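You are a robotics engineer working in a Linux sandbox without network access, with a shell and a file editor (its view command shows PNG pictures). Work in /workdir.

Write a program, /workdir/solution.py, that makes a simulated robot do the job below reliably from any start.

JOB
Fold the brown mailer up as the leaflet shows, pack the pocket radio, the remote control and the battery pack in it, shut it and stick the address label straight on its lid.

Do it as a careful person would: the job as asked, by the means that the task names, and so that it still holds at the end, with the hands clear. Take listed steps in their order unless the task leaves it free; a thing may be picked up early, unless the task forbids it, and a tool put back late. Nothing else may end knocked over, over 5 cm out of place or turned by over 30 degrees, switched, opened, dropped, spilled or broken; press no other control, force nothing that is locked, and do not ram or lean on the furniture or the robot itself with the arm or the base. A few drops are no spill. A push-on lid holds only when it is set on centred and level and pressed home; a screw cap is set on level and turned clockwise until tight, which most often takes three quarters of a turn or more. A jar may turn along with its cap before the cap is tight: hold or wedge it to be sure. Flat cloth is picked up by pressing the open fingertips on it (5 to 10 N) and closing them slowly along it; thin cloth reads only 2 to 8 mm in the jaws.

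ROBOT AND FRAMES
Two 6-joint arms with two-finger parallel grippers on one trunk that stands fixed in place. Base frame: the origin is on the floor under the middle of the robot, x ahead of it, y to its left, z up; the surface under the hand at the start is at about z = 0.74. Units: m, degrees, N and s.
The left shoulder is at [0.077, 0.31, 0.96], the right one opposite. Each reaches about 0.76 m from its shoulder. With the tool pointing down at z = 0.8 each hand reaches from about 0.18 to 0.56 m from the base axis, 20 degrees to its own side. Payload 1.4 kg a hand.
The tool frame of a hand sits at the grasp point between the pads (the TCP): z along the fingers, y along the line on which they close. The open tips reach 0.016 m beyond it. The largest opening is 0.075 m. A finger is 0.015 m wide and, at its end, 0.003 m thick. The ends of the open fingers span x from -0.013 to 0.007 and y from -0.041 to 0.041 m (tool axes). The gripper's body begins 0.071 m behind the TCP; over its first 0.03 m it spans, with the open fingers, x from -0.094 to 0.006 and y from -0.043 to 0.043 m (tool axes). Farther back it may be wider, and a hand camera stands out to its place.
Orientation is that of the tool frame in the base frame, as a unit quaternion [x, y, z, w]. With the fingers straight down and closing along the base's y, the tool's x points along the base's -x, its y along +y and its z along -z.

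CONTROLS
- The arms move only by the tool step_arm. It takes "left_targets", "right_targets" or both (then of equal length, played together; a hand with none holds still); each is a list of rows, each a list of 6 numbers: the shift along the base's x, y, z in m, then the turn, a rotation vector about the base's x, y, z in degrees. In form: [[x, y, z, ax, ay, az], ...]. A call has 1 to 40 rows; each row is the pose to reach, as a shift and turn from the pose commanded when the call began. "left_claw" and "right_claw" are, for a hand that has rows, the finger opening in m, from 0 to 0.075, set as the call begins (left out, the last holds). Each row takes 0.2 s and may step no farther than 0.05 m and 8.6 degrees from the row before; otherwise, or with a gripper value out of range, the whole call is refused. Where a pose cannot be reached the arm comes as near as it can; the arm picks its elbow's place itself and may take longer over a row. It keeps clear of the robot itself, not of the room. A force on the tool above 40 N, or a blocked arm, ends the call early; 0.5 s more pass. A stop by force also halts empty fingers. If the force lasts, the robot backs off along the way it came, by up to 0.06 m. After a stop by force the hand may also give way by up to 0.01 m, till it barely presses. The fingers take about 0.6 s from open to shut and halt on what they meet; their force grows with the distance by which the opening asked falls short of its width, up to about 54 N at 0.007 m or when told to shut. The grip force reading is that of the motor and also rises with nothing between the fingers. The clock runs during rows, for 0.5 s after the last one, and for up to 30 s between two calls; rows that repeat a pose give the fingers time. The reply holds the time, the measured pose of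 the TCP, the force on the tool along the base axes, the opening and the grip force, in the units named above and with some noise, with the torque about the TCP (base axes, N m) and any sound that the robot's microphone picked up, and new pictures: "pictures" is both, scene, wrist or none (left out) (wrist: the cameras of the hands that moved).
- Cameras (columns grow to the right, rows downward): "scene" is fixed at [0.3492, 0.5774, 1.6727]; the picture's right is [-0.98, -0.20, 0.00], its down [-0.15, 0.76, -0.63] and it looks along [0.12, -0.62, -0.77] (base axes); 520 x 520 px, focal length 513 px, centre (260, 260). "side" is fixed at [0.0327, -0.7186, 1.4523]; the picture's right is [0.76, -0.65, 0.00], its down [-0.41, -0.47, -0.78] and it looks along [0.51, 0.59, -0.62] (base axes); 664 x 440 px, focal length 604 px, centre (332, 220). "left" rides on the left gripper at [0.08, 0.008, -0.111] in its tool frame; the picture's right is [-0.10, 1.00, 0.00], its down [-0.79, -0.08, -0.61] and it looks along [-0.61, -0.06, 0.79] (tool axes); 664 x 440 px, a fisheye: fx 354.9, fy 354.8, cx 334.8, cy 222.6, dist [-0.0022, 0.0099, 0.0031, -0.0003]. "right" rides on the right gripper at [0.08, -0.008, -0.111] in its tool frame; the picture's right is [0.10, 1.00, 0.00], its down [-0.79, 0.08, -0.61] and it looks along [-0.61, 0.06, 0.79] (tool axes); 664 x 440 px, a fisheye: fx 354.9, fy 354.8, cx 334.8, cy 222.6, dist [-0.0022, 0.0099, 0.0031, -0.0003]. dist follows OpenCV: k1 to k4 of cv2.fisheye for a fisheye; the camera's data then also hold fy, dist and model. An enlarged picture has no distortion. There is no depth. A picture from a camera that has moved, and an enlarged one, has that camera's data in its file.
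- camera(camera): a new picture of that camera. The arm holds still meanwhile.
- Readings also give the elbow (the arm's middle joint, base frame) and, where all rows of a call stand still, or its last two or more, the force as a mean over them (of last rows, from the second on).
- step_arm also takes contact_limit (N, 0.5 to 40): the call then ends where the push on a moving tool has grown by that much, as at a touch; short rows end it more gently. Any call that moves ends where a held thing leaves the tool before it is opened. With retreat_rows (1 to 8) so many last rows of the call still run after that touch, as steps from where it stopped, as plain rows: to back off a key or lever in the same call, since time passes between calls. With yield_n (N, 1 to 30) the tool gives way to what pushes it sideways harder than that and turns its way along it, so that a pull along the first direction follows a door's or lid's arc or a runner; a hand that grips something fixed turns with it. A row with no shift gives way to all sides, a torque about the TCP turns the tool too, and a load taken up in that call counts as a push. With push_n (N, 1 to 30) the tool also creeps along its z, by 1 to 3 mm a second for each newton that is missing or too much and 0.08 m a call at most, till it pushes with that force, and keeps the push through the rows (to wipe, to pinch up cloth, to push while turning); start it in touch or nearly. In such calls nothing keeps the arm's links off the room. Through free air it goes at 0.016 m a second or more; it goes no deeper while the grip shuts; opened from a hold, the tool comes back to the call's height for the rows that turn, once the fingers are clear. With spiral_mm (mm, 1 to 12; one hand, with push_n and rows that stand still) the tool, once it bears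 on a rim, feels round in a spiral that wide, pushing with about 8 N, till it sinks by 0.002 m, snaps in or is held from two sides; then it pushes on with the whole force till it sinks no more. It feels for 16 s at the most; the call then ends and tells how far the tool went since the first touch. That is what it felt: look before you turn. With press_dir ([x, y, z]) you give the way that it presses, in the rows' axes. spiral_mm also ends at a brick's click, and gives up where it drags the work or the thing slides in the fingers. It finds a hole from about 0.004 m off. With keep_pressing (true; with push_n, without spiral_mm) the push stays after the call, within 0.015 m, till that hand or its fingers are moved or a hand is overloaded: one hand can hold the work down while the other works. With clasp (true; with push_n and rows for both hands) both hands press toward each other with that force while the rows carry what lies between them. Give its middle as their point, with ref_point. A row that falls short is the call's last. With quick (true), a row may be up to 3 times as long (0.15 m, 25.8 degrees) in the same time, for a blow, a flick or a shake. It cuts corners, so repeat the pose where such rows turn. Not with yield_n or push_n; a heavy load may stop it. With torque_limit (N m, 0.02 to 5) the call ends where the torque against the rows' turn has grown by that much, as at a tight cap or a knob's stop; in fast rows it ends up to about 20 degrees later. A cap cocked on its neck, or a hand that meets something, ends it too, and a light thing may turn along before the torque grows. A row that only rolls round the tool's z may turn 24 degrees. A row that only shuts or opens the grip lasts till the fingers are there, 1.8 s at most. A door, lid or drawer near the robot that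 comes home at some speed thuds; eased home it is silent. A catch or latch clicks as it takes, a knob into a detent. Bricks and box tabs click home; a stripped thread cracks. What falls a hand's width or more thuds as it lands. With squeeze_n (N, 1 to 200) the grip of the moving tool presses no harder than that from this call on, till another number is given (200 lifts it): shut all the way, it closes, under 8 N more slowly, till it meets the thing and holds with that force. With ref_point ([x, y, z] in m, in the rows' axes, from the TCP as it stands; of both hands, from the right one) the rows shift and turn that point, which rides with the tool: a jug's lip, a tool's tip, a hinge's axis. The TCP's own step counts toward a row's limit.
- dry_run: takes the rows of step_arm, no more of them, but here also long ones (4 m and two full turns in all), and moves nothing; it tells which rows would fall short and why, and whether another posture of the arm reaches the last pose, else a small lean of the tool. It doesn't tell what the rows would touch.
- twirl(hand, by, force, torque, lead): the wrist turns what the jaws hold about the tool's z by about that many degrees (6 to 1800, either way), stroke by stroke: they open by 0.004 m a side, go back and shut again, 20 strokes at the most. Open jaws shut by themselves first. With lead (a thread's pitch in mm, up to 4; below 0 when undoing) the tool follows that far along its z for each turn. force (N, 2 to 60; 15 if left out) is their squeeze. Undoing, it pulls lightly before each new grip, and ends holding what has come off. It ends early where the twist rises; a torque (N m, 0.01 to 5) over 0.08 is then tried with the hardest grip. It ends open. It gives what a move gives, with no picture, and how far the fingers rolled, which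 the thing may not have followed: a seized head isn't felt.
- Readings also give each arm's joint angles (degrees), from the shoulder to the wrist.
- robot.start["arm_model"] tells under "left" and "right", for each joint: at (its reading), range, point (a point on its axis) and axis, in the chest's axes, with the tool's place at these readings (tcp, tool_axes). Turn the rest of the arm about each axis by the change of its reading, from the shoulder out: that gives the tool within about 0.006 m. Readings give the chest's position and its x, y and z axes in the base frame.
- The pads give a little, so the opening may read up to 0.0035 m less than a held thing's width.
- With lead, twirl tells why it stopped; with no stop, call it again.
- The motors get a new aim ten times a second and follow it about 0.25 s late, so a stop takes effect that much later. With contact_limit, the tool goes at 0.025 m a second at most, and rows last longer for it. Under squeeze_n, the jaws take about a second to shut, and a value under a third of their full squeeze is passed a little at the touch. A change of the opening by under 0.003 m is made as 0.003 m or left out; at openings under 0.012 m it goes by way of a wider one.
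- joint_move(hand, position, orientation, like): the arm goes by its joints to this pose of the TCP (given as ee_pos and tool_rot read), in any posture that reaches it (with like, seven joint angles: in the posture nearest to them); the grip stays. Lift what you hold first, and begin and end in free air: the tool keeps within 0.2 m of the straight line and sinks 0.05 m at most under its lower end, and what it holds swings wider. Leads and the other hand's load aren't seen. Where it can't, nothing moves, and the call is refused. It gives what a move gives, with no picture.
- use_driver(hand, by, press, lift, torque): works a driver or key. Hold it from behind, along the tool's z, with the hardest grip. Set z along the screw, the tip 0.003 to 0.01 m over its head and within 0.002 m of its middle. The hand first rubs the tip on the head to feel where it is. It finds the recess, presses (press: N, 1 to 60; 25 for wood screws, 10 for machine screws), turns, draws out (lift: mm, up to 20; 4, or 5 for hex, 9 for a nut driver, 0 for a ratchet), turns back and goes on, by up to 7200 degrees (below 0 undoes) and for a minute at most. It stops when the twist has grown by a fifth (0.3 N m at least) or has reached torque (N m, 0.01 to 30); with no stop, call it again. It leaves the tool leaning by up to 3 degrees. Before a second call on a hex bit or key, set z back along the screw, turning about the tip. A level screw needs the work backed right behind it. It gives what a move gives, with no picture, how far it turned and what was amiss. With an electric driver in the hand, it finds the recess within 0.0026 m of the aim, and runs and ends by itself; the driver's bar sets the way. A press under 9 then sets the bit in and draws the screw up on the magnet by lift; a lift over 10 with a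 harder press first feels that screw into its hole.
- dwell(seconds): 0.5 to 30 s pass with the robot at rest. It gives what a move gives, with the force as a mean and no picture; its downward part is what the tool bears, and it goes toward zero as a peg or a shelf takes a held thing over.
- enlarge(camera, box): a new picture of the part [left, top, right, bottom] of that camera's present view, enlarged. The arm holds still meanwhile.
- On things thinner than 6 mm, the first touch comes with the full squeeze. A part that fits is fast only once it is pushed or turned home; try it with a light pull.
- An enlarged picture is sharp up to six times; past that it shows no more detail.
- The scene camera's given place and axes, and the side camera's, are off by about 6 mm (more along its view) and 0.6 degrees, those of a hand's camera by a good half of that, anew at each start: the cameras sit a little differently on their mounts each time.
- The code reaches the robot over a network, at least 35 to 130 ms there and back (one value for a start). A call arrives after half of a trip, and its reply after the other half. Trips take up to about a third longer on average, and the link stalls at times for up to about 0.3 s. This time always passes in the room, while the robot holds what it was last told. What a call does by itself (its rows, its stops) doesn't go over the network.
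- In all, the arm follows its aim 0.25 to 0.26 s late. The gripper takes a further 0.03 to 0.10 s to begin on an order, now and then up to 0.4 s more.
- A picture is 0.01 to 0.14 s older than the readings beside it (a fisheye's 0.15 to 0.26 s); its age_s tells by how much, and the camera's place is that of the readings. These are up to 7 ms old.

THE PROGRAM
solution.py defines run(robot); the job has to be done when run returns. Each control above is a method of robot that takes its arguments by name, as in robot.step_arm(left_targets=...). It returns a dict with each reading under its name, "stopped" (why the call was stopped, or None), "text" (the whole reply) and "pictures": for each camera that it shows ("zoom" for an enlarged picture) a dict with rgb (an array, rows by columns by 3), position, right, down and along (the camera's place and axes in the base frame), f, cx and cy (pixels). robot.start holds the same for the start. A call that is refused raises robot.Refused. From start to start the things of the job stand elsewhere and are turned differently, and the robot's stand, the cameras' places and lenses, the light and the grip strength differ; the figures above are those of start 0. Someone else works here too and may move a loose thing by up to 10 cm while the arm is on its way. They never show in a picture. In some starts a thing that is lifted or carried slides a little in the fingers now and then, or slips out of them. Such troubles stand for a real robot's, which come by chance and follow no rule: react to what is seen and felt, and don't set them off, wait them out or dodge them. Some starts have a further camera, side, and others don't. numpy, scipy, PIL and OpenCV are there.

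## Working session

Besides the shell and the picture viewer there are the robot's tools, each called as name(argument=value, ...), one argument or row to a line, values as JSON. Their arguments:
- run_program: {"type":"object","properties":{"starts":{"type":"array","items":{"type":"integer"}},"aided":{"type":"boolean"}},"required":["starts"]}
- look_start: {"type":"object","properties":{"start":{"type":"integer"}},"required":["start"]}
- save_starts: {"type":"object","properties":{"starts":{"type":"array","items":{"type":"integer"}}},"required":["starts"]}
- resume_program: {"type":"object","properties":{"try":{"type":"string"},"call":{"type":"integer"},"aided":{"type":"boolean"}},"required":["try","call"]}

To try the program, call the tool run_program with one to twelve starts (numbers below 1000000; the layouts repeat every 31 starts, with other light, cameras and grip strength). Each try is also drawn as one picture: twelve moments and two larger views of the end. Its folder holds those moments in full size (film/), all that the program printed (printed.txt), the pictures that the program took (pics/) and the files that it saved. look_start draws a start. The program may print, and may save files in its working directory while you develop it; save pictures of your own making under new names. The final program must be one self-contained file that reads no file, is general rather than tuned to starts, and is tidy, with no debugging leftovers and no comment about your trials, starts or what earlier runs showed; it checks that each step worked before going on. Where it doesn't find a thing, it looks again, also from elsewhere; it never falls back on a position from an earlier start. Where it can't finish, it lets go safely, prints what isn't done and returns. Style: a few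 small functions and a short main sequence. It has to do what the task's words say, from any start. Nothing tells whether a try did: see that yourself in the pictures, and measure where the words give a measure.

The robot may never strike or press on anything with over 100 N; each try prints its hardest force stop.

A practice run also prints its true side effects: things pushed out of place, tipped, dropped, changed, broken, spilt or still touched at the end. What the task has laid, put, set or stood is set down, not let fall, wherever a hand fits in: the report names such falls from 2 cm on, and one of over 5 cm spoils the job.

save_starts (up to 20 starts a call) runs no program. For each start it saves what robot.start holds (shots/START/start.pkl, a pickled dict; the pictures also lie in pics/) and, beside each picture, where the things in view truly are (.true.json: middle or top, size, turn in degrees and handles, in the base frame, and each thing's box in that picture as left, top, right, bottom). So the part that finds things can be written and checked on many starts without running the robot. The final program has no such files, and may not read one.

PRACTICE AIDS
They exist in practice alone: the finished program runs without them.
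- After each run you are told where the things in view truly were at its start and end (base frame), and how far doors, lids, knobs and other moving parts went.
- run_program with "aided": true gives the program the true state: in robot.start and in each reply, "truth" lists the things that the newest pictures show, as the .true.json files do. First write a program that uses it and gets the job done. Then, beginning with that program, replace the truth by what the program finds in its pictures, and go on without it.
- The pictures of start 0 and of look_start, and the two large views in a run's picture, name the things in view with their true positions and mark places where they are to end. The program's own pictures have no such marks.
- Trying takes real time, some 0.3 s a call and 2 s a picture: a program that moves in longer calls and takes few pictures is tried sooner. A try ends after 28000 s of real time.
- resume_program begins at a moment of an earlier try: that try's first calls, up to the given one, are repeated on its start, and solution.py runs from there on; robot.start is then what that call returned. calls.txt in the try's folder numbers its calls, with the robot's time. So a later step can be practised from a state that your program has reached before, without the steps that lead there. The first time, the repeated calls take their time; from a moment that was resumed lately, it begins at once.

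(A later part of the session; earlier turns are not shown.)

```bash
cd /workdir && wc -l src/*.py && cat src/p1_arms.py
```

```text
  331 src/p1_arms.py
  298 src/p2_eyes.py
   94 src/p3_survey.py
  192 src/p4_job.py
  259 src/p5_walls.py
  257 src/p6_sides.py
  143 src/p7_pack.py
  272 src/p8_lid.py
   56 src/p9_main.py
 1902 total
"""Fold a mailer, pack three things in it, shut it and stick the label on.

Lengths are in mm, angles in degrees, forces in N. The mailer's own frame has
X to the robot's right, Y toward the lid and its origin under the middle of the base.
"""
import re
from collections import namedtuple
from contextlib import suppress
from copy import deepcopy
from functools import partial
from itertools import accumulate, product

import cv2
import numpy as np
from scipy.spatial import ConvexHull
from scipy.spatial.transform import Rotation

TABLE = 740.0
X, Y, Z = np.eye(3)


class Trouble(Exception):
    """A move or a step did not go as planned."""


# ---------------------------------------------------------------- geometry

def sin(a):
    return np.sin(np.radians(a))


def cos(a):
    return np.cos(np.radians(a))


def vec(*v):
    return np.array(v, float)


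def rot(v):
    return Rotation.from_rotvec(v, degrees=True).as_matrix()


def turn_of(R):
    return Rotation.from_matrix(R).as_rotvec(degrees=True)


def spin(axis, a):
    """Rotation by a about the coordinate axis 0, 1 or 2."""
    R, i, j = np.eye(3), (axis + 1) % 3, (axis + 2) % 3
    R[i, i] = R[j, j] = cos(a)
    R[j, i], R[i, j] = sin(a), -sin(a)
    return R


def axes(z, y):
    """Tool axes with the fingers along z, closing as nearly along y as they can."""
    z = z / np.linalg.norm(z)
    x = np.cross(y, z)
    x /= np.linalg.norm(x)
    return np.c_[x, np.cross(z, x), z]


def closing_x(side, lean=0, pitch=0):
    """Fingers close along X, camera toward the robot; the hand leans out to its side."""
    return spin(1, side * lean) @ axes(-Z, -X) @ spin(1, pitch)


def closing_y(side, roll=0, pitch=0):
    """Fingers close along Y, camera toward the side; the hand rolls back to the robot."""
    return spin(0, roll) @ axes(-Z, -side * Y) @ spin(1, pitch)


def pointing(side, slant, bearing, y):
    """Fingers slanting toward a bearing: 0 is inward from that side, 90 is along Y."""
    return axes(vec(-side * sin(slant) * cos(bearing), sin(slant) * sin(bearing), -cos(slant)), y)


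class Aim(namedtuple("Aim", "tip axes load")):
    """Place of the fingertips' middle, the tool's axes, and the force and torque to exert."""

    def slack(self):
        return self._replace(load=np.zeros(6))

    def shifted(self, by):
        return Aim(self.tip + by, self.axes, np.zeros(6))


class Place:
    """A frame that lies level, at a point of the base frame."""

    def __init__(self, x, y, yaw, z=TABLE):
        self.pose, self.origin, self.axes = vec(x, y, yaw), vec(x, y, z), spin(2, yaw)

    def base(self, points):
        return np.asarray(points) @ self.axes.T + self.origin

    def local(self, points):
        return (np.asarray(points) - self.origin) @ self.axes

    def aim(self, point, tool, force=(0, 0, 0), torque=(0, 0, 0), at=(0, 0, 0)):
        """Aim that puts the tool's point `at` on `point` and exerts the load there."""
        R, force = self.axes @ tool, self.axes @ force
        lever = R @ at
        torque = self.axes @ torque + np.cross(lever, force) / 1e3
        return Aim(self.base(point) - lever, R, np.r_[force, torque])


# ---------------------------------------------------------------- arms

JOINT_RANGE = np.array([[-148, 173], [-88, 118], [2, 175], [-88, 88], [2, 178], [-118, 118]])
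STIFFNESS = vec(80, 80, 80, 20, 12, 10)           # N m / rad
FRICTION = vec(.41, .6, .48, .35, .4, .3)         # how far a link trails its command
MOST_OFFSET = .086                                # m along any axis; with much more, the arm counts as blocked
PLAY = vec(.19, 0, 0, 0, 0, 0)                    # the part of that which the readings miss
SAG = vec(0, .2, .15, 2.85, 0, 0)                 # unread bending under the arm's weight
UPPER, FORE, WRIST, CRANK = 264.0, 252.2, 73.9, 13.76
HAND = vec(44.4, 0, 182.2)                        # from the wrist to the fingertips
TIP = vec(0, 0, 16)                               # from the TCP to the fingertips
SHORTFALL = r"short by ([\d.]+) m and ([\d.]+) degrees"


def weight(q):
    """Relative load of gravity on each joint."""
    wrist = sin(q[1] + q[2] + q[3]) * (.07 + .1 * sin(q[4]))
    elbow = wrist + .45 * sin(q[1] + q[2] - CRANK)
    return vec(0, elbow + .75 * sin(q[1]), elbow, wrist, 0, 0)


class Arm:
    """One arm: its kinematics, its calibration and what it was last told."""

    def __init__(self, name, start):
        self.name, self.side = name, 1 if name == "right" else -1
        self.shoulder = vec(60, -300 * self.side, 960)
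        self.offset, self.shift, self.sag = np.zeros(6), np.zeros(3), SAG
        self.mounting, self.lead = np.zeros(6), np.zeros(6)
        self.take(start)
        self.forget()

    def take(self, reply):
        R = Rotation.from_quat(reply[self.name + "_tool_rot"]).as_matrix()
        self.read = np.array(reply[self.name + "_ee_pos"]) * 1e3 + R @ TIP, R
        self.q = self.inverse(*self.read) - PLAY * self.lead / FRICTION
        self.opening = reply[self.name + "_opening"] * 1e3
        self.strain = np.linalg.norm(reply[self.name + "_ft_force"])

    def forget(self):
        """Start afresh from the pose that is read."""
        self.told, self.lead = self.read, np.zeros(6)
        self.aim = Aim(*self.pose(), np.zeros(6))

    def trim(self):
        """Make good how far a hand that rests in free air has drifted from its aim."""
        tip, R = self.pose()
        shift, turn = tip - self.aim.tip, turn_of(R @ self.aim.axes.T)
        self.told = (self.told[0] + shift * np.interp(np.linalg.norm(shift), (3, 4, 12), (0, .5, .9)),
                     rot(turn * np.interp(np.linalg.norm(turn), (2, 5), (0, .8))) @ self.told[1])

    def links(self, q):
        """Origins and axes of the shoulder, elbow, forearm's end, wrist and fingertips."""
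        R = spin(2, self.side * q[0])
        chain = [(self.shoulder + 20 * R[:, 0], R)]
        for angle, length in ((q[1], UPPER), (q[2] - CRANK, FORE), (q[3] + CRANK, WRIST)):
            R = R @ spin(1, angle)
            chain.append((chain[-1][0] + length * R[:, 2], R))
        R = R @ spin(0, self.side * (q[4] - 90)) @ spin(2, self.side * q[5])
        return chain + [(chain[-1][0] + R @ HAND, R)]

    def inverse(self, tip, R):
        """Joint angles for a pose; not numbers where the arm is too short."""
        w, z = tip - R @ HAND - self.shoulder, R[:, 2]
        azimuth = np.degrees(np.arctan2(w[1], w[0]))
        out, across = spin(2, azimuth).T[:2]
        pitch = np.degrees(np.arctan2(z @ out, z[2])) % 360
        a, c = w @ out - 20 - WRIST * sin(pitch), w[2] - WRIST * cos(pitch)
        k = (a * a + c * c - UPPER ** 2 - FORE ** 2) / (2 * UPPER * FORE)
        if abs(k) > 1:
            return np.full(6, np.nan)
        bend = np.degrees(np.arccos(k))
        lift = np.degrees(np.arctan2(a, c) - np.arctan2(FORE * sin(bend), UPPER + FORE * k))
        y = np.cross(sin(pitch) * Z - cos(pitch) * out, z)
        roll = np.degrees(np.arctan2(R[:, 1] @ np.cross(z, y), R[:, 1] @ y))
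        swing = 90 - self.side * np.degrees(np.arcsin(z @ across))
        return vec(self.side * azimuth, lift, bend + CRANK, pitch - lift - bend - CRANK, swing, self.side * roll)

    def bent(self, q):
        return q + self.offset + self.sag * weight(q)

    def pose(self, q=None):
        """True pose of the fingertips at these readings."""
        tip, R = self.links(self.bent(self.q if q is None else q))[-1]
        return tip + self.shift, R

    def point(self, at=(0, 0, 0)):
        tip, R = self.pose()
        return tip + R @ at

    def joints(self, aim):
        """Readings at which the fingertips are truly at the aim."""
        q = self.inverse(aim.tip - self.shift, aim.axes) - self.offset
        return q - self.sag * weight(q)

    def margin(self, *aims):
        """How far the joints stay from their limits, and the elbow from straight."""
        q = np.array([self.joints(aim) for aim in aims])
        room = np.min([q - JOINT_RANGE[:, 0], JOINT_RANGE[:, 1] - q, np.tile(q[:, 2:3] - 20, 6)])
        return -99 if np.isnan(room) else room

    def swing(self, goal, count):
        """Aims on the way to a goal, with all joints turning evenly."""
        between = np.linspace(self.joints(self.aim), self.joints(goal), count + 1)[1:-1]
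        return [Aim(*self.pose(q), np.zeros(6)) for q in between] + [goal]

    def jacobian(self, q):
        """Motion of the fingertips (m, rad) per radian of each joint."""
        shoulder, elbow, forearm, wrist, (tip, R) = self.links(q)
        hinge = shoulder[1][:, 1]
        lines = ((self.shoulder, self.side * Z), (shoulder[0], hinge), (elbow[0], hinge), (forearm[0], hinge),
                 (wrist[0], self.side * wrist[1][:, 0]), (wrist[0], self.side * R[:, 2]))
        return np.array([np.r_[np.cross(axis, tip - point) / 1e3, axis] for point, axis in lines]).T

    def force(self):
        """Force that the fingertips exert, from how far the soft joints give."""
        give = np.radians(self.inverse(*self.told) - self.q - .7 * self.lead)
        scale = 1 / (FRICTION * STIFFNESS)
        return np.linalg.lstsq(self.jacobian(self.q)[:3].T * scale[:, None], STIFFNESS * give * scale, rcond=None)[0]

    def command(self, aim):
        """Pose to tell the arm so that, for all its friction and give, it meets the aim."""
        if self.margin(aim) < .5:
            raise Trouble(f"the {self.name} arm can't reach {aim.tip.round()}")
        q = self.joints(aim)
        self.lead = np.clip(self.lead + 3 * (q - self.joints(self.aim)), -FRICTION, FRICTION)
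        self.aim = aim
        give = self.lead + np.degrees(self.jacobian(q).T @ aim.load / STIFFNESS)
        give /= max(1, np.abs(row(self.links(q)[-1], self.links(q + give)[-1])[:3]).max() / MOST_OFFSET)
        return self.links(np.clip(q + give, *(JOINT_RANGE + (-1, 1)).T))[-1]


def row_count(a, b, step, turn):
    sizes = (np.linalg.norm(b.tip - a.tip) / step, np.linalg.norm(turn_of(b.axes @ a.axes.T)) / turn,
             np.linalg.norm(b.load - a.load) / 5, 1)
    return int(np.ceil(max(sizes) - 1e-6))


def blend(a, b, t):
    return Aim(a.tip + t * (b.tip - a.tip), rot(t * turn_of(b.axes @ a.axes.T)) @ a.axes,
               a.load + t * (b.load - a.load))


def row(start, pose):
    """A row of step_arm: the TCP's shift and turn from one pose of the fingertips to another."""
    shift = pose[0] - pose[1] @ TIP - start[0] + start[1] @ TIP
    return [*map(float, shift / 1e3), *map(float, turn_of(pose[1] @ start[1].T))]


def within_row(last, pose):
    """The pose, or as much of the way to it as one row may go."""
    shift, turn = np.split(vec(*row(last, pose)), 2)
    share = 1 / max(1, np.linalg.norm(shift) / .048, np.linalg.norm(turn) / 8.4)
    return last[0] + share * (pose[0] - last[0]), rot(share * turn) @ last[1]


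class Robot:
    """Both arms, moved together along lists of aims."""

    def __init__(self, link):
        self.link, self.clicks = link, 0
        self.left, self.right = self.arms = Arm("left", link.start), Arm("right", link.start)

    def other(self, arm):
        return self.left if arm is self.right else self.right

    def move(self, paths, claw=None, squeeze=None, step=36, turn=7, rest=0):
        """Run each arm through its aims, in step; claw is an opening, or one for each arm."""
        rows = {arm: [] for arm in paths}
        for i in range(max(map(len, paths.values()))):
            legs = {arm: (rows[arm][-1] if rows[arm] else arm.aim, path[min(i, len(path) - 1)])
                    for arm, path in paths.items()}
            n = max(row_count(*leg, step, turn) for leg in legs.values())
            for arm, leg in legs.items():
                rows[arm] += [blend(*leg, k / n) for k in range(1, n + 1)]
        claws = claw if isinstance(claw, dict) else {} if claw is None else dict.fromkeys(paths, claw)
        options = {arm.name + "_claw": float(np.clip(width, 0, 75)) / 1e3 for arm, width in claws.items()}
        if squeeze:
            options["squeeze_n"] = squeeze
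        rows = {arm: path + path[-1:] * rest for arm, path in rows.items()}
        for first in range(0, max(map(len, rows.values())), 40):
            self.play({arm: path[first:first + 40] for arm, path in rows.items()}, options)

    def play(self, rows, options):
        before = {arm: (arm.aim, arm.lead) for arm in rows}
        try:
            poses = {arm: [*accumulate(map(arm.command, path), within_row, initial=arm.told)][1:] for arm, path in rows.items()}
            targets = {arm.name + "_targets": [row(arm.told, pose) for pose in poses[arm]] for arm in rows}
            reply = self.link.step_arm(**targets, **options)
        except (Trouble, self.link.Refused) as error:
            for arm in rows:
                arm.aim, arm.lead = before[arm]
            raise Trouble(str(error)) from None
        self.clicks += str(reply.get("heard")).count("click")
        for arm in self.arms:
            arm.take(reply)
        for arm in rows:
            arm.told = poses[arm][-1]
        for arm in self.arms if reply["stopped"] else ():
            arm.forget()
        short = [f"out of reach by {m} m and {a} degrees" for m, a in re.findall(SHORTFALL, reply["text"])
                 if float(m) > .006 or float(a) > 6]
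        shifted = re.search(r"row (\d+).*left the tool", reply["stopped"] or "")
        if shifted:
            self.move({arm: path[int(shifted[1]) - 1:] for arm, path in rows.items()})
        elif reply["stopped"] or short:
            raise Trouble(reply["stopped"] or short[0])

    def go(self, arm, *aims, **options):
        self.move({arm: list(aims) or [arm.aim]}, **options)

    def both(self, path, **options):
        self.move({arm: path(arm) for arm in self.arms}, **options)

    def travel(self, goals, **options):
        """Swing arms through free air by their joints, which keeps every pose in reach."""
        for arm, goal in goals.items():
            if arm.margin(goal) < .5:
                raise Trouble(f"the {arm.name} arm can't reach {goal.tip.round()}")
        count = max(row_count(arm.aim.slack(), goal, 34, 6.5) for arm, goal in goals.items())
        self.move({arm: arm.swing(goal, count) for arm, goal in goals.items()}, **{"step": 40, "turn": 7.5, **options})
        for arm in goals:
            arm.trim()
```

```bash
cd /workdir && cat src/p6_sides.py && ./s 141 | head -80
```

```text
# ---------------------------------------------------------------- ears and side walls

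def beside(job, arm, x, z, lean, opening=0, force=(0, 0), y=-15, pitch=-28):
    """Aim for a hand's inner finger at its side wall; x and the force count outward and up."""
    s = arm.side
    return job.box.aim((s * x, y, z), closing_x(s, lean, pitch), (s * force[0], 0, force[1]), at=(0, s * opening / 2, 0))


def back_axes(angle):
    """Directions up the back wall and out of its inner face."""
    return vec(0, cos(angle), sin(angle)), vec(0, -sin(angle), cos(angle))


def grab_front(job, arm):
    """Take the upright front wall between the fingers."""
    angle = job.fold["front"]

    def aim(radius):
        return job.box.aim(FRONT + arm.side * 55 * X + radius * ray(angle), closing_y(arm.side, 90 - angle, -26))

    job.travel({arm: aim(120)}, claw=35)
    job.go(arm, aim(33), step=20)
    job.go(arm, claw=0, squeeze=200, rest=3)
    if arm.opening < 1:
        raise Trouble("the fingers missed the front wall")
    return Pinch(job, arm, -26)


def side_place(job, arm):
    """Where the mailer gives a hand room to work at its side."""
    x, now = max(395, job.edge + 75), job.box.pose
    if arm is job.left:
        return x, roomy_y(job, x, -90, -70), -90

    def merit(pose):
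        job.mailer.put(*pose)
        aims = [beside(job, arm, *point, 50, y=-25) for point in ((270, 55), (250, 27), (215, 20))]
        room = headroom(job, arm, aims + [ear_aim(job, arm, 0, 20, shift=30 * X + 15 * Z)])
        return min(room, 15) + min(leeway(job, now, pose), 15) / 2 - abs(pose[1]) / 25 - abs(pose[2] + 90) / 5 - (pose[0] - x) / 10

    best = max(product((x, x + 20), range(-20, 141, 16), (-98, -90)), key=merit)
    job.mailer.put(*now)
    return best


def ear_aim(job, arm, angle, gap=6, push=0, shift=0):
    """Aim for the shut fingers behind a back ear that is folded by that angle."""
    out, (up, inward) = arm.side * X, back_axes(job.fold["back"])
    along, ahead = out * cos(angle) + inward * sin(angle), inward * cos(angle) - out * sin(angle)
    bearing = np.interp(angle, (0, 40, 80, 110, 140), (5, 15, 45, 62, 72))
    return job.box.aim(BACK + 95 * out + 30 * up + 37 * along - gap * ahead + shift,
                       pointing(arm.side, np.interp(angle, (80, 140), (55, 42)), bearing, -X), push * ahead)


def fold_back_ear(job, arm, top):
    """Sweep a back ear round, well past square."""
    name, out, aim = arm.name + " back ear", arm.side * X, partial(ear_aim, job, arm)
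    start = max(0, job.fold[name] - 10)
    job.travel({arm: aim(start, 20, shift=55 * out + 85 * Z)}, claw=0)
    job.go(arm, aim(start, 20, shift=30 * out + 15 * Z), aim(start, 20), step=20)
    job.go(arm, *[aim(angle, 6, 2.5) for angle in np.arange(start, 81, 10)],
           *[aim(angle, 4, 4) for angle in np.linspace(90, top, 6)], step=12, rest=10)
    job.go(arm, *map(aim, np.linspace(top, 65, 6)), aim(60, 20, shift=10 * out + 45 * Z), step=12)


def fold_front_ear(job, arm, top):
    """The same for a front ear, with the front wall held just short of upright."""
    name, out = arm.name + " front ear", arm.side * X
    start = job.fold[name]

    def aim(angle, height=34, push=0):
        across, inward = 30 * cos(angle) + 13 * sin(angle), 30 * sin(angle) - 9 * cos(angle)
        return job.box.aim(FRONT + (95 + across) * out + height * ray(83) + inward * ray(173), closing_y(arm.side, 7, -35),
                           push * (ray(173) * cos(angle) - out * sin(angle)))

    job.travel({arm: aim(start - 30, 110)}, claw=0)
    job.go(arm, aim(start - 30), step=20)
    job.go(arm, *[aim(angle, push=2) for angle in np.linspace(start - 15, top, 12)], step=12, rest=4)
    job.go(arm, *map(aim, np.linspace(top, 65, 6)), aim(60, 110), step=12)


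def raise_outer(job, arm, pinch):
    """Lift the mailer by its front wall, slip the fingers under the side panel and bend that up."""
    def aim(*where, **more):
        return beside(job, arm, *where, **more)

    held = pinch.aim(83, 8)
    job.travel({arm: aim(275, 120, 30)}, claw=0)
    job.move({pinch.arm: [held.slack(), held.shifted(50 * Z)], arm: [arm.aim, aim(270, 55, 50, y=-25)]})
    job.go(arm, aim(250, 27, 50, y=-25), aim(215, 20, 50, y=-25), step=15)
    job.move({pinch.arm: [held.slack(), held], arm: [aim(213, 32, 50, y=-20), aim(205, 55, 50)]}, step=10)
    job.go(arm, aim(182, 85, 50), aim(140, 92, 50, force=(-1.5, 0)), aim(100, 85, 50, force=(-2, 0)), step=15, rest=12)
    job.go(arm, aim(140, 90, 50), aim(190, 70, 50), aim(235, 110, 45), aim(220, 170, 35), step=20)
    job.expect(arm.name + " outer", 40, 15)
    job.expect(arm.name + " top", 3, 5)


def fold_side(job, arm):
    """Fold one side's ears in and its outer wall up, while the other hand holds the front wall."""
    pinch = grab_front(job, job.other(arm))
    pinch.slide(*side_place(job, arm), 83)
    for part, fold, top in ("front ear", fold_front_ear, 158), ("back ear", fold_back_ear, 146):
        name = f"{arm.name} {part}"
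        for more in 0, 6, 10:
            before = job.fold[name]
            if before < 74:
                fold(job, arm, top + more)
                job.expect(name, 80, 0)
                job.step_back(arm, claw=75)
                pinch.steady(83)
                job.expect(name, job.ear_angle(name) or before, 0)
        if job.fold[name] < 66:
            raise Trouble(f"the {name} would not fold")
    name = arm.name + " outer"
    if job.fold[name] < 28:
        raise_outer(job, arm, pinch)
    pinch.release()
    job.review({name: 0})
    if job.fold[name] < 28:
        raise Trouble(f"the {name} wall would not come up")


def roll_inner(job, arm, steady):
    """Stand the outer wall up and roll the inner wall over it, until both lie between the fingers."""
    def aim(x, *where, **more):
        return beside(job, arm, x, *where, y=np.interp(x, (100, 200), (6, -15)), pitch=np.interp(x, (100, 200), (-37, -28)), **more)

    def over(bend, push=2):
        x, z = min(89, 92 - 45 * sin(bend)), 70 + 45 * cos(bend) + np.interp(bend, (100, 150, 180), (0, 6, 8))
        lean = np.interp(bend, (50, 90, 120, 150, 180), (50, 35, 22, 10, 0))
        return aim(x, z, lean, min(70, (100 - x) / cos(lean)), (-push * cos(bend), -push * sin(bend) - 1))

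    job.travel({arm: aim(235, 165, 35)}, claw=0)
    if job.fold[arm.name + " top"] + job.fold[arm.name + " inner"] < 45:
        job.go(arm, aim(250, 100, 45), aim(240, 55, 50), aim(195, 50, 50), aim(180, 85, 50))
        job.go(arm, aim(140, 95, 50, force=(-1.5, 0)), aim(102, 105, 50, force=(-2, 0)), step=12)
    else:
        job.go(arm, aim(175, 108, 50, 70), claw=70)
    job.move({arm: [aim(102, 105, 50, 70, (-2, 0))], job.other(arm): [steady]}, claw={arm: 70}, step=12, rest=1)
    job.go(arm, aim(80, 104, 50, 70, (-2, 0)), over(55), step=12)
    job.go(arm, over(70), over(85), over(100), claw=60, step=12)
    for bends in (110, 120, 130), (140, 150, 160), (170, 180, 180):
        job.go(arm, *[over(bend, 0) for bend in bends], claw=0, squeeze=20, step=6, rest=2)


def seat_tabs(job, arm):
    """Squeeze the double wall and shear its inner layer down until the tabs click into their slots."""
    def shear(*stages, **options):
        for lean, push in stages:
            job.go(arm, beside(job, arm, 95 - .6 * lean, 31, lean, 0, (0, -push), 6, -37), rest=2, **options)

    clicks = job.clicks
    for _ in range(3):
        shear((2, 0), (2, 0), claw=0, squeeze=200)
        if arm.opening > 12:
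            shear((5, 0), (8, 0))
        shear((0, 0), claw=0, squeeze=20)
        shear((0, 8), (-4, 12), (-8, 12), (-12, 12), (-12, 18), (-11, 0))
        shear((-6, 0), (3, 0), claw=24)
        if job.clicks > clicks:
            break
    shear((3, 0), claw=0, squeeze=200)
    shear((-2, 12), (-6, 15), (-10, 15), (-8, 0))
    shear((-2, 0), claw=30)
    job.go(arm, beside(job, arm, 95, 120, 0))


def hold_back_ear(job, arm):
    """Draw the back wall upright by its folded ear; returns the aim that holds it firmly there."""
    start = job.fold["back"]

    def aim(wall, push=0, back=0, x=97):
        (up, inward), tool = back_axes(wall), closing_x(1, 0, 39 - wall)
        return job.box.aim(BACK + arm.side * x * X + 42 * up + 24 * inward - back * tool[:, 2], tool, (0, 0, -push),
                           (0, -arm.side * push / 25, 0))

    pinch = grab_front(job, job.other(arm))
    pinch.slide(max(400, job.fold["x"]), np.clip(job.fold["y"], -20, 50), -90, 85)
    job.travel({arm: aim(start, back=130, x=104)}, claw=35)
    job.go(arm, aim(start, back=50, x=104), aim(start, x=104), step=20)
    job.go(arm, aim(start, x=100), claw=0, squeeze=200, rest=3)
    if arm.opening < 1:
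        raise Trouble("the fingers missed the back ear")
    job.go(arm, *[aim(wall, 14 * share) for wall, share in np.linspace((start, 0), (82, 1), 8)[1:]], rest=2)
    job.expect("back", 82, 6)
    pinch.release()
    job.step_back(pinch.arm, claw=75)
    job.look(pinch.arm)
    return aim(88 + (82 - job.fold["back"]) / 2, 16)


def hold_side(job, arm, place, push):
    """Take a finished side wall between the fingers, slide the mailer to a place and bear down."""
    def aim(z, down=0):
        return beside(job, arm, 95, z, 0, force=(0, -down), y=-5, pitch=-45)

    job.travel({arm: aim(125)}, claw=35)
    job.go(arm, aim(35), step=20)
    job.go(arm, claw=0, squeeze=200, rest=3)
    if not 5 < arm.opening < 14:
        raise Trouble("the fingers missed the side wall")
    job.mailer.put(*place)
    job.go(arm, aim(35), aim(35, push), step=15, turn=4, rest=1)
    return arm.aim


def leave_side(job, arm):
    job.go(arm, arm.aim.slack())
    job.go(arm, claw=25, rest=1)
    job.go(arm, arm.aim.shifted(30 * Z - job.box.axes @ Y * 10), beside(job, arm, 96, 125, 0, y=-5, pitch=-38))


def side_panels(side):
    return [f"{side} {part}" for part in ("outer", "top", "inner")]


def lock_side(job, arm, first):
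    """Roll one inner wall over and lock it, while the other hand keeps the front and back walls up."""
    other, names = job.other(arm), side_panels(arm.name)

    def locked():
        return job.fold[names[0]] > 80 and job.fold[names[1]] + job.fold[names[2]] > 150

    if not locked():
        steady = hold_back_ear(job, other) if first else hold_side(job, other, side_place(job, arm), 12)
        if not first:
            job.step_back(arm, claw=75)
            job.look(arm)
        roll_inner(job, arm, steady)
        for name in names + ["back"] * first:
            job.expect(name, 90, 8)
        seat_tabs(job, arm)
        leave_side(job, other)
        job.review(dict.fromkeys(names + ["back"] * first, 47))
    if not locked():
        raise Trouble(f"the {arm.name} side wall did not lock")
    for name in *names, arm.name + " front ear", arm.name + " back ear", "front", "back":
        job.expect(name, 89.5, 0)
    job.expect("lid", 2, 4)


def fold_left(job):
    fold_side(job, job.left)


def fold_right(job):
    fold_side(job, job.right)


def lock_left(job):
    lock_side(job, job.left, True)


def lock_right(job):
    lock_side(job, job.right, False)
== 141_start100 493
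    adla[18. 1. 69.]+0 pora[-5. 7. 11.]+0 reco[-3. 7. 27.]+1 bapa[-4. 8. 42.]-3
== 141_start116 512
    adla[11. -1. 69.]-1 pora[-1. 8. 11.]+0 reco[ 3. 8. 27.]+0 bapa[ 3. 5. 42.]-1
== 141_start93 marks: 1:28 2:130 .9
#46  raise_walls: stopped in row 17 (right hand): the force on the tool passed its limit at 40 N (the readings are from after the stop); the commanded
#164  fold_left: the left back ear would not fold
#200  fold_left: the left back ear would not fold
#236  fold_left: the left back ear would not fold
#272  fold_left: the left back ear would not fold
#308  fold_left: the left back ear would not fold
#314  FAILED 2 fold_left the left back ear would not fold
    adla[364. 135. 75.]-8 pora[-311. 8. 8.]-4 reco[-353. 87. 8.]+1 bapa[-334. 195. 8.]+15
== 141_start94 501
#353  pack: the battery pack is not where it was
    adla[21. 2. 69.]+0 pora[ 2. 5. 11.]+1 reco[-2. 7. 27.]+1 bapa[-2. 8. 42.]+0
== 141_start95 marks: 1:38 2:135 .0
#169  fold_left: the left back ear would not fold
#205  fold_left: the left back ear would not fold
#241  fold_left: the left back ear would not fold
#277  fold_left: the left back ear would not fold
#313  fold_left: the left back ear would not fold
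#319  FAILED 2 fold_left the left back ear would not fold
    adla[375. 97. 75.]-10 pora[-315. 15. 8.]-4 reco[-335. 102. 8.]-10 bapa[-269. 193. 8.]-26
== 141_start97 493
    adla[23. -0. 69.]-1 pora[-3. 7. 11.]-2 reco[-0. 5. 27.]+0 bapa[-1. 8. 42.]+0
== 141_start98 510
    adla[22. -0. 69.]+0 pora[-5. 7. 11.]+2 reco[-4. 6. 27.]+1 bapa[-6. 6. 42.]-2
== 141_start99 marks: 1:36 2:163 3:277 4:312 5:365 6:407 .1
#121  raise_walls: stopped in row 4 (left hand): the arm was blocked (hand on something outside); the commanded pose is now the measured one
#197  fold_left: the left back ear would not fold
#233  fold_left: the left back ear would not fold
#471 Traceback (most recent call last):
#471 raise LinAlgError("SVD did not converge in Linear Least Squares")
#471 numpy.linalg.LinAlgError: SVD did not converge in Linear Least Squares
    adla[ 431. -122. 75.]-29 pora[-3. 6. 11.]+1 reco[ 0. 8. 27.]+0 bapa[-154. 228. 8.]+3
```

```bash
cd /workdir && cat lg dv/base.py; ./lg 141_start95 135 172
```

```text
#!/bin/bash
# ./lg RUN_startN [from-call to-call] : overview (STEP/LOOK/PRINT) or the moves between two calls
f=$(ls -d /workdir/runs/$1*|head -1)/log.txt
if [ -z "$2" ]; then grep -v '^  ' $f | sed 's/<drive:[0-9]*//; s/ [0-9.]*s \[/ [/; s/  */ /g; s/\[ /[/g; s/ \]/]/g; s/~[0-9]*//g' | cut -c1-${W:-210}; grep '!!' $f | cut -c1-200
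else awk -v a=$2 -v b=$3 '/^  #/{n=substr($1,2)+0} n>=a&&n<=b' $f | sed 's/<[a-z_]*:[0-9]*//g; s/  */ /g; s/\[ /[/g; s/ \]/]/g' | cut -c1-${W:-170}; fi


import pickle, time, sys, glob, traceback, copy
np.set_printoptions(precision=1, suppress=True, linewidth=200)
LOG=open('log.txt','w',buffering=1)
import types; sys.modules['sol']=types.ModuleType('sol')
for _n,_c in list(globals().items()):
    if isinstance(_c,type) and _c.__module__==__name__: _c.__module__='sol'; setattr(sys.modules['sol'],_n,_c)
_print=print
def log(*a): _print(*a,file=LOG)
def short(n): return ''.join(w[0].upper() if w in('left','right') else w[:2] for w in n.split())
def print(*a,**k):
    _print(*a,**k); log('PRINT',*a)
class Link:
    def __init__(s, r): s.r=r; s.start=r.start; s.Refused=r.Refused; s.n=0; s.truth={}; s.last=r.start; s.pics=0
    def __getattr__(s, n):
        if n.startswith('__'): raise AttributeError(n)
        def f(**k):
            a=getattr(s.r,n)(**k); s.last=a if 'time_s' in a else s.last; s.call=a; s.n+=1; s.pics+=len(a.get('pictures') or ())
            if a.get('pictures'): s.truth.update({t['name']:t for t in a.get('truth') or ()})
            return a
        return f
def true_folds(T):
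    D={}
    for n,t in T.items():
        if 'now' in t:
            n=n[13:].replace(' wall top',' top').replace(' wall','').replace('tuck ','').replace('lid wing','wing'); D[n]=t['now']
    return D
def where():
    return '<'.join('%s:%d'%(f.name,f.lineno) for f in traceback.extract_stack()[::-1] if f.name not in('where','step_back','review','fold_left','fold_right','lock_left','lock_right','raise_walls','shear','play','move','go','both','travel','dlook','dplay','run','<module>','<lambda>','attempt','dfind','drive') and 'solution' in f.filename)
def dump(job):
    link,job.link=job.link,None
    try: return pickle.dumps({k:v for k,v in job.__dict__.items() if k!='views'})
    finally: job.link=link
_look,_play,_View,_find=Job.look,Robot.play,View,find
SEEN=[]; CASES=[]; JOB=[]
class View(_View):
    def __init__(s,robot,arm,picture=None):
        super().__init__(robot,arm,picture); SEEN.append(dict(arm=arm.name,q=arm.q,read=arm.read,lens={k:v for k,v in s.lens.items() if k!='rgb'},jpg=cv2.imencode('.png',s.lens['rgb'])[1]))
def dlook(job,*a,**k):
    job.link.truth={}; SEEN.clear(); before=dump(job); b=dict(job.fold); t=time.process_time(); err=None
    try: r=_look(job,*a,**k)
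    except Trouble as e: err=e
    T=job.link.truth; F=true_folds(T); m=T.get('brown mailer')
    CASES.append(dict(job=before,seen=list(SEEN),truth=copy.deepcopy(T),where=where(),after=dict(job.fold)))
    txt=' '.join('%s=%.0f>%.0f(%s)~%.0f'%(short(n),b[n],job.fold[n],'%.0f'%F[n] if n in F else '?',job.mailer.doubt.get(n,0)) for n in job.mailer.panels if abs(job.fold[n])>2.5 or abs(F.get(n,0))>2.5)
    log('LOOK',len(CASES)-1,'#%d'%job.link.n,where(),'m%.2f'%getattr(job,'match',0),'%.1fs'%(time.process_time()-t),vec(b['x'],b['y'],b['yaw']),'>',job.box.pose,'err',job.box.pose-vec(m['centre'][0]*1e3,m['centre'][1]*1e3,m['yaw']) if m else '?',txt)
    if err: raise err
    return r
Job.look=dlook
_ear=Job.ear_angle
def dear(job,name):
    a=_ear(job,name); log('EAR',name,a,true_folds(job.link.truth).get(name)); return a
Job.ear_angle=dear
def dfind(job,arm,things,*a):
    job.link.truth={}; SEEN.clear(); before=dump(job)
    try: return _find(job,arm,things,*a)
    finally:
        T=job.link.truth; CASES.append(dict(job=before,seen=list(SEEN),truth=copy.deepcopy(T),where=where()))
        for n,t in things.items(): log('FIND',len(CASES)-1,len(SEEN),n,t.place.pose,t.place.pose-vec(*np.array(T[n]['centre'][:2])*1e3,T[n]['yaw']) if n in T else '?')
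find=dfind
_sn=seen_near
def seen_near(view,thing,spot,*a):
    b=copy.deepcopy(thing); r=_sn(view,thing,spot,*a); w=where()
    if 'spot_in' not in w: CASES.append(dict(job=dump(JOB[0]),seen=SEEN[-1:],truth=copy.deepcopy(JOB[0].link.truth),where=w,thing=b,args=(spot,*a)))
    log('NEAR',len(CASES)-1,w[15:55],r,thing.place.pose[:2]-spot,round(thing.state['yaw']),'m%.2f'%getattr(thing,'match',0)); return r
def keep(job,arm=None):
    job.link.truth={}; View(job,arm or job.right)
    CASES.append(dict(job=dump(job),seen=SEEN[-1:],truth=copy.deepcopy(job.link.truth),where=where())); log('KEEP',len(CASES)-1,where())
def dplay(job,rows,options):
    e=''
    try: _play(job,rows,options)
    except Trouble as x: e='!! '+str(x); raise
    finally:
        log('  #%d t%.0f'%(job.link.n,job.link.last['time_s']),where(),*['%s%s>%s o%.1f f%s s%.0f'%(a.name[0].upper(),job.box.local(rows[a][-1].tip).round().astype(int),job.tip(a).round().astype(int),a.opening,(job.box.axes.T@a.force()).round().astype(int),a.strain) for a in rows],job.link.last.get('heard') or '',e,(job.link.last.get('stopped') or '')[:40],*['other s%.0f'%a.strain for a in job.arms if a not in rows and a.aim.load.any()])
        if WATCH&{f.name for f in traceback.extract_stack()}: watch(job)
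AT=[]; WATCH=set(); CAMS=['scene']
def watch(job):
    job.link.truth={}; last=job.link.last
    for c in CAMS:
        if c in job.link.start['pictures'] or c in('left','right','scene'): job.link.camera(camera=c)
    job.link.last=last
    T=job.link.truth; F=true_folds(T); m=T.get('brown mailer')
    def tb(n):
        if 'brown mailer '+n not in T or not m: return ''
        return ' %s@%s'%(short(n),Place(m['centre'][0]*1e3,m['centre'][1]*1e3,m['yaw']).local(np.array(T['brown mailer '+n]['centre'])*1e3).round(1))
    log('    W',*[tb(n) for n in AT],' '.join('%s=%.0f'%(short(n),v) for n,v in F.items() if abs(v)>2.5 and (n in job.loose or abs(v-job.fold.get(n,0))>8)),(job.box.pose-vec(m['centre'][0]*1e3,m['centre'][1]*1e3,m['yaw'])).round() if m else '')
Robot.play=dplay
def drive(r,FROM=None,upto=99,steps=None):
    job=Job(Link(r)); JOB[:]=[job]; first=0; marks=[]; t0=time.time()
    if r.start['time_s']>0:
        for f in glob.glob(f'/workdir/runs/{FROM}_*/marks.pkl'):
            for t,k,n,state,pos in pickle.load(open(f,'rb')):
                if abs(t-r.start['time_s'])<.06 and np.allclose(pos,r.start['left_ee_pos'],atol=3e-4): job.__dict__.update(pickle.loads(state),link=job.link); first=k; job.link.n=n
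        assert first,'no mark'
    try:
        for k,step in list(enumerate(STEPS))[first:upto] if steps is None else enumerate(steps,first):
            log('STEP',k,step.__name__); attempt(job,step)
            job.link.dwell(seconds=.5); marks.append((job.link.last['time_s'],k+1,job.link.n,dump(job),job.link.last['left_ee_pos'])); log('MARK',k+1,'call',job.link.n,'t',job.link.last['time_s'],'real %.0f'%(time.time()-t0),'pics',job.link.pics)
        print('all done',job.link.n,'calls')
    except Trouble as e: print('FAILED',k,step.__name__,e); log('FAILED',e)
    except Exception: _print(traceback.format_exc()[-900:]); log(traceback.format_exc())
    job.link.truth={}
    for c in job.link.start['pictures'] if 'truth' in r.start and r.start['time_s']==0 else ('scene','left','right'): job.link.camera(camera=c)
    T=job.link.truth; m=T.get('brown mailer')
    if m:
        B=Place(m['centre'][0]*1e3,m['centre'][1]*1e3,m['yaw']); log('END',B.pose,' '.join('%s=%.0f'%(short(n),v) for n,v in true_folds(T).items()),*['%s%s%+.0f'%(short(n),B.local(np.array(T[n]['centre'])*1e3).round(),(T[n]['yaw']-m['yaw']+90)%180-90) for n in('address label',*SIZES) if n in T])
    pickle.dump(marks,open('marks.pkl','wb')); pickle.dump(CASES,open('cases.pkl','wb'))
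 #136 t228 grab_front:1197 R[55 -37 120]>[53 -34 120] o35.0 f[0 0 0] s3 
 #137 t230 grab_front:1198 R[55 -49 34]>[56 -49 34] o35.0 f[-1 0 -1] s2 
 #138 t232 grab_front:1199 R[55 -49 34]>[55 -50 34] o2.3 f[-1 0 -1] s1 
 #139 t233 slide:1054 R[55 -58 34]>[55 -60 35] o2.3 f[-1 1 -2] s2 
 #140 t234 slide:1056 R[55 -58 34]>[56 -59 34] o2.3 f[-1 1 -2] s2 
 #141 t235 steady:1062 R[55 -58 34]>[56 -60 33] o2.3 f[-1 1 -11] s10 
LOOK 10 #142 steady:1063 m0.92 0.1s [395. -126.1 -90.] > [396. -126.5 -90.5] err [-4. -6.5 -0.5] fr=83>86(84)~1 ba=52>51(48)~1 Lfrea=-45>-45(-44)~1 Rfrea=-45>-45(-41)~2
 #143 t238 fold_front_ear:1252 L[-90 -98 107]>[-90 -99 110] o0.0 f[1 0 -2] s1 other s11
 #144 t240 fold_front_ear:1253 L[-90 -89 31]>[-92 -91 32] o0.0 f[1 0 -2] s2 other s11
 #145 t243 fold_front_ear:1254 L[-72 -39 37]>[-74 -44 36] o0.0 f[2 -1 -2] s4 other s11
 #146 t247 fold_front_ear:1255 L[-121 -46 113]>[-121 -47 112] o0.0 f[-1 0 1] s2 other s12
 #147 t250 fold_side:1285 L[-217 -35 150]>[-217 -36 149] o74.6 f[0 0 1] s2 other s12
 #148 t251 steady:1062 R[56 -58 34]>[57 -59 33] o2.3 f[-1 1 -10] s12 
LOOK 11 #149 steady:1063 m0.95 0.1s [396. -126.5 -90.5] > [397.8 -127.8 -91.5] err [-4.2 -6.8 -0.5] fr=86>88(84)~2 ba=51>52(48)~1 Lfrea=80>80(88)~1 Rfrea=-45>-45(-41)~2
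EAR left front ear 96 88.1
 #150 t253 fold_back_ear:1235 L[-187 88 97]>[-189 89 98] o0.0 f[1 0 0] s6 other s11
 #151 t255 fold_back_ear:1236 L[-132 88 12]>[-130 92 16] o0.0 f[0 0 0] s1 other s11
 #152 t261 fold_back_ear:1237 L[-67 54 40]>[-60 57 44] o0.0 f[1 1 -1] s2 other s11
 #153 t264 fold_back_ear:1239 L[-141 55 84]>[-141 56 83] o0.0 f[-1 -1 1] s2 other s12
 #154 t266 fold_side:1285 L[-218 -36 150]>[-216 -35 151] o74.9 f[-1 0 1] s2 other s12
 #155 t267 steady:1062 R[56 -58 34]>[56 -60 33] o2.3 f[0 1 -10] s13 
LOOK 12 #156 steady:1063 m0.86 0.1s [397.8 -127.8 -91.5] > [398. -128.1 -91.5] err [-4. -7.1 -0.5] fr=88>88(84)~2 ba=52>50(48)~1 Lfrea=96>96(88)~1 Rfrea=-45>-45(-41)~2 Lb
EAR left back ear 42 None
 #157 t269 fold_back_ear:1235 L[-192 71 111]>[-194 72 109] o0.0 f[1 1 0] s4 other s12
 #158 t271 fold_back_ear:1236 L[-137 71 26]>[-135 73 27] o0.0 f[0 0 0] s2 other s12
 #159 t276 fold_back_ear:1237 L[-64 57 38]>[-60 61 40] o0.0 f[0 1 -1] s3 other s12
 #160 t280 fold_back_ear:1239 L[-141 56 83]>[-141 55 83] o0.0 f[-1 -1 1] s2 other s12
 #161 t282 fold_side:1285 L[-218 -36 150]>[-216 -37 150] o74.9 f[-2 0 2] s1 other s11
 #162 t282 steady:1062 R[56 -58 34]>[56 -60 33] o2.3 f[0 0 -10] s13 
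LOOK 13 #163 steady:1063 m0.87 0.1s [398. -128.1 -91.5] > [398.1 -128.1 -91.5] err [-3.9 -7.1 -0.5] fr=88>89(84)~2 ba=50>49(46)~1 Lfrea=96>96(88)~1 Rfrea=-45>-45(-41)~2 L
EAR left back ear 45 None
 #164 t284 fold_back_ear:1235 L[-192 70 112]>[-192 72 113] o0.0 f[1 0 1] s6 other s11
 #165 t286 fold_back_ear:1236 L[-137 70 27]>[-136 69 27] o0.0 f[1 1 0] s3 other s12
 #166 t291 fold_back_ear:1237 L[-63 60 36]>[-59 62 38] o0.0 f[1 1 -2] s3 other s11
 #167 t294 fold_back_ear:1239 L[-141 57 83]>[-142 56 82] o0.0 f[0 0 1] s3 other s12
 #168 t296 fold_side:1285 L[-218 -36 150]>[-218 -38 150] o74.6 f[-1 0 1] s1 other s13
 #169 t297 steady:1062 R[56 -58 34]>[56 -60 33] o2.3 f[0 0 -10] s12 
LOOK 14 #170 steady:1063 m0.86 0.1s [398.1 -128.1 -91.5] > [398.5 -128.4 -91.4] err [-3.5 -7.4 -0.4] fr=89>88(84)~2 ba=49>49(46)~1 Lfrea=96>96(88)~1 Rfrea=-45>-45(-41)~2 
EAR left back ear 42 None
PRINT fold_left: the left back ear would not fold
 #171 t299 withdraw:1857 R[56 -58 34]>[57 -59 32] o22.1 f[0 0 1] s1 
 #172 t300 withdraw:1857 R[67 -61 67]>[66 -60 68] o22.1 f[0 0 1] s2 
```

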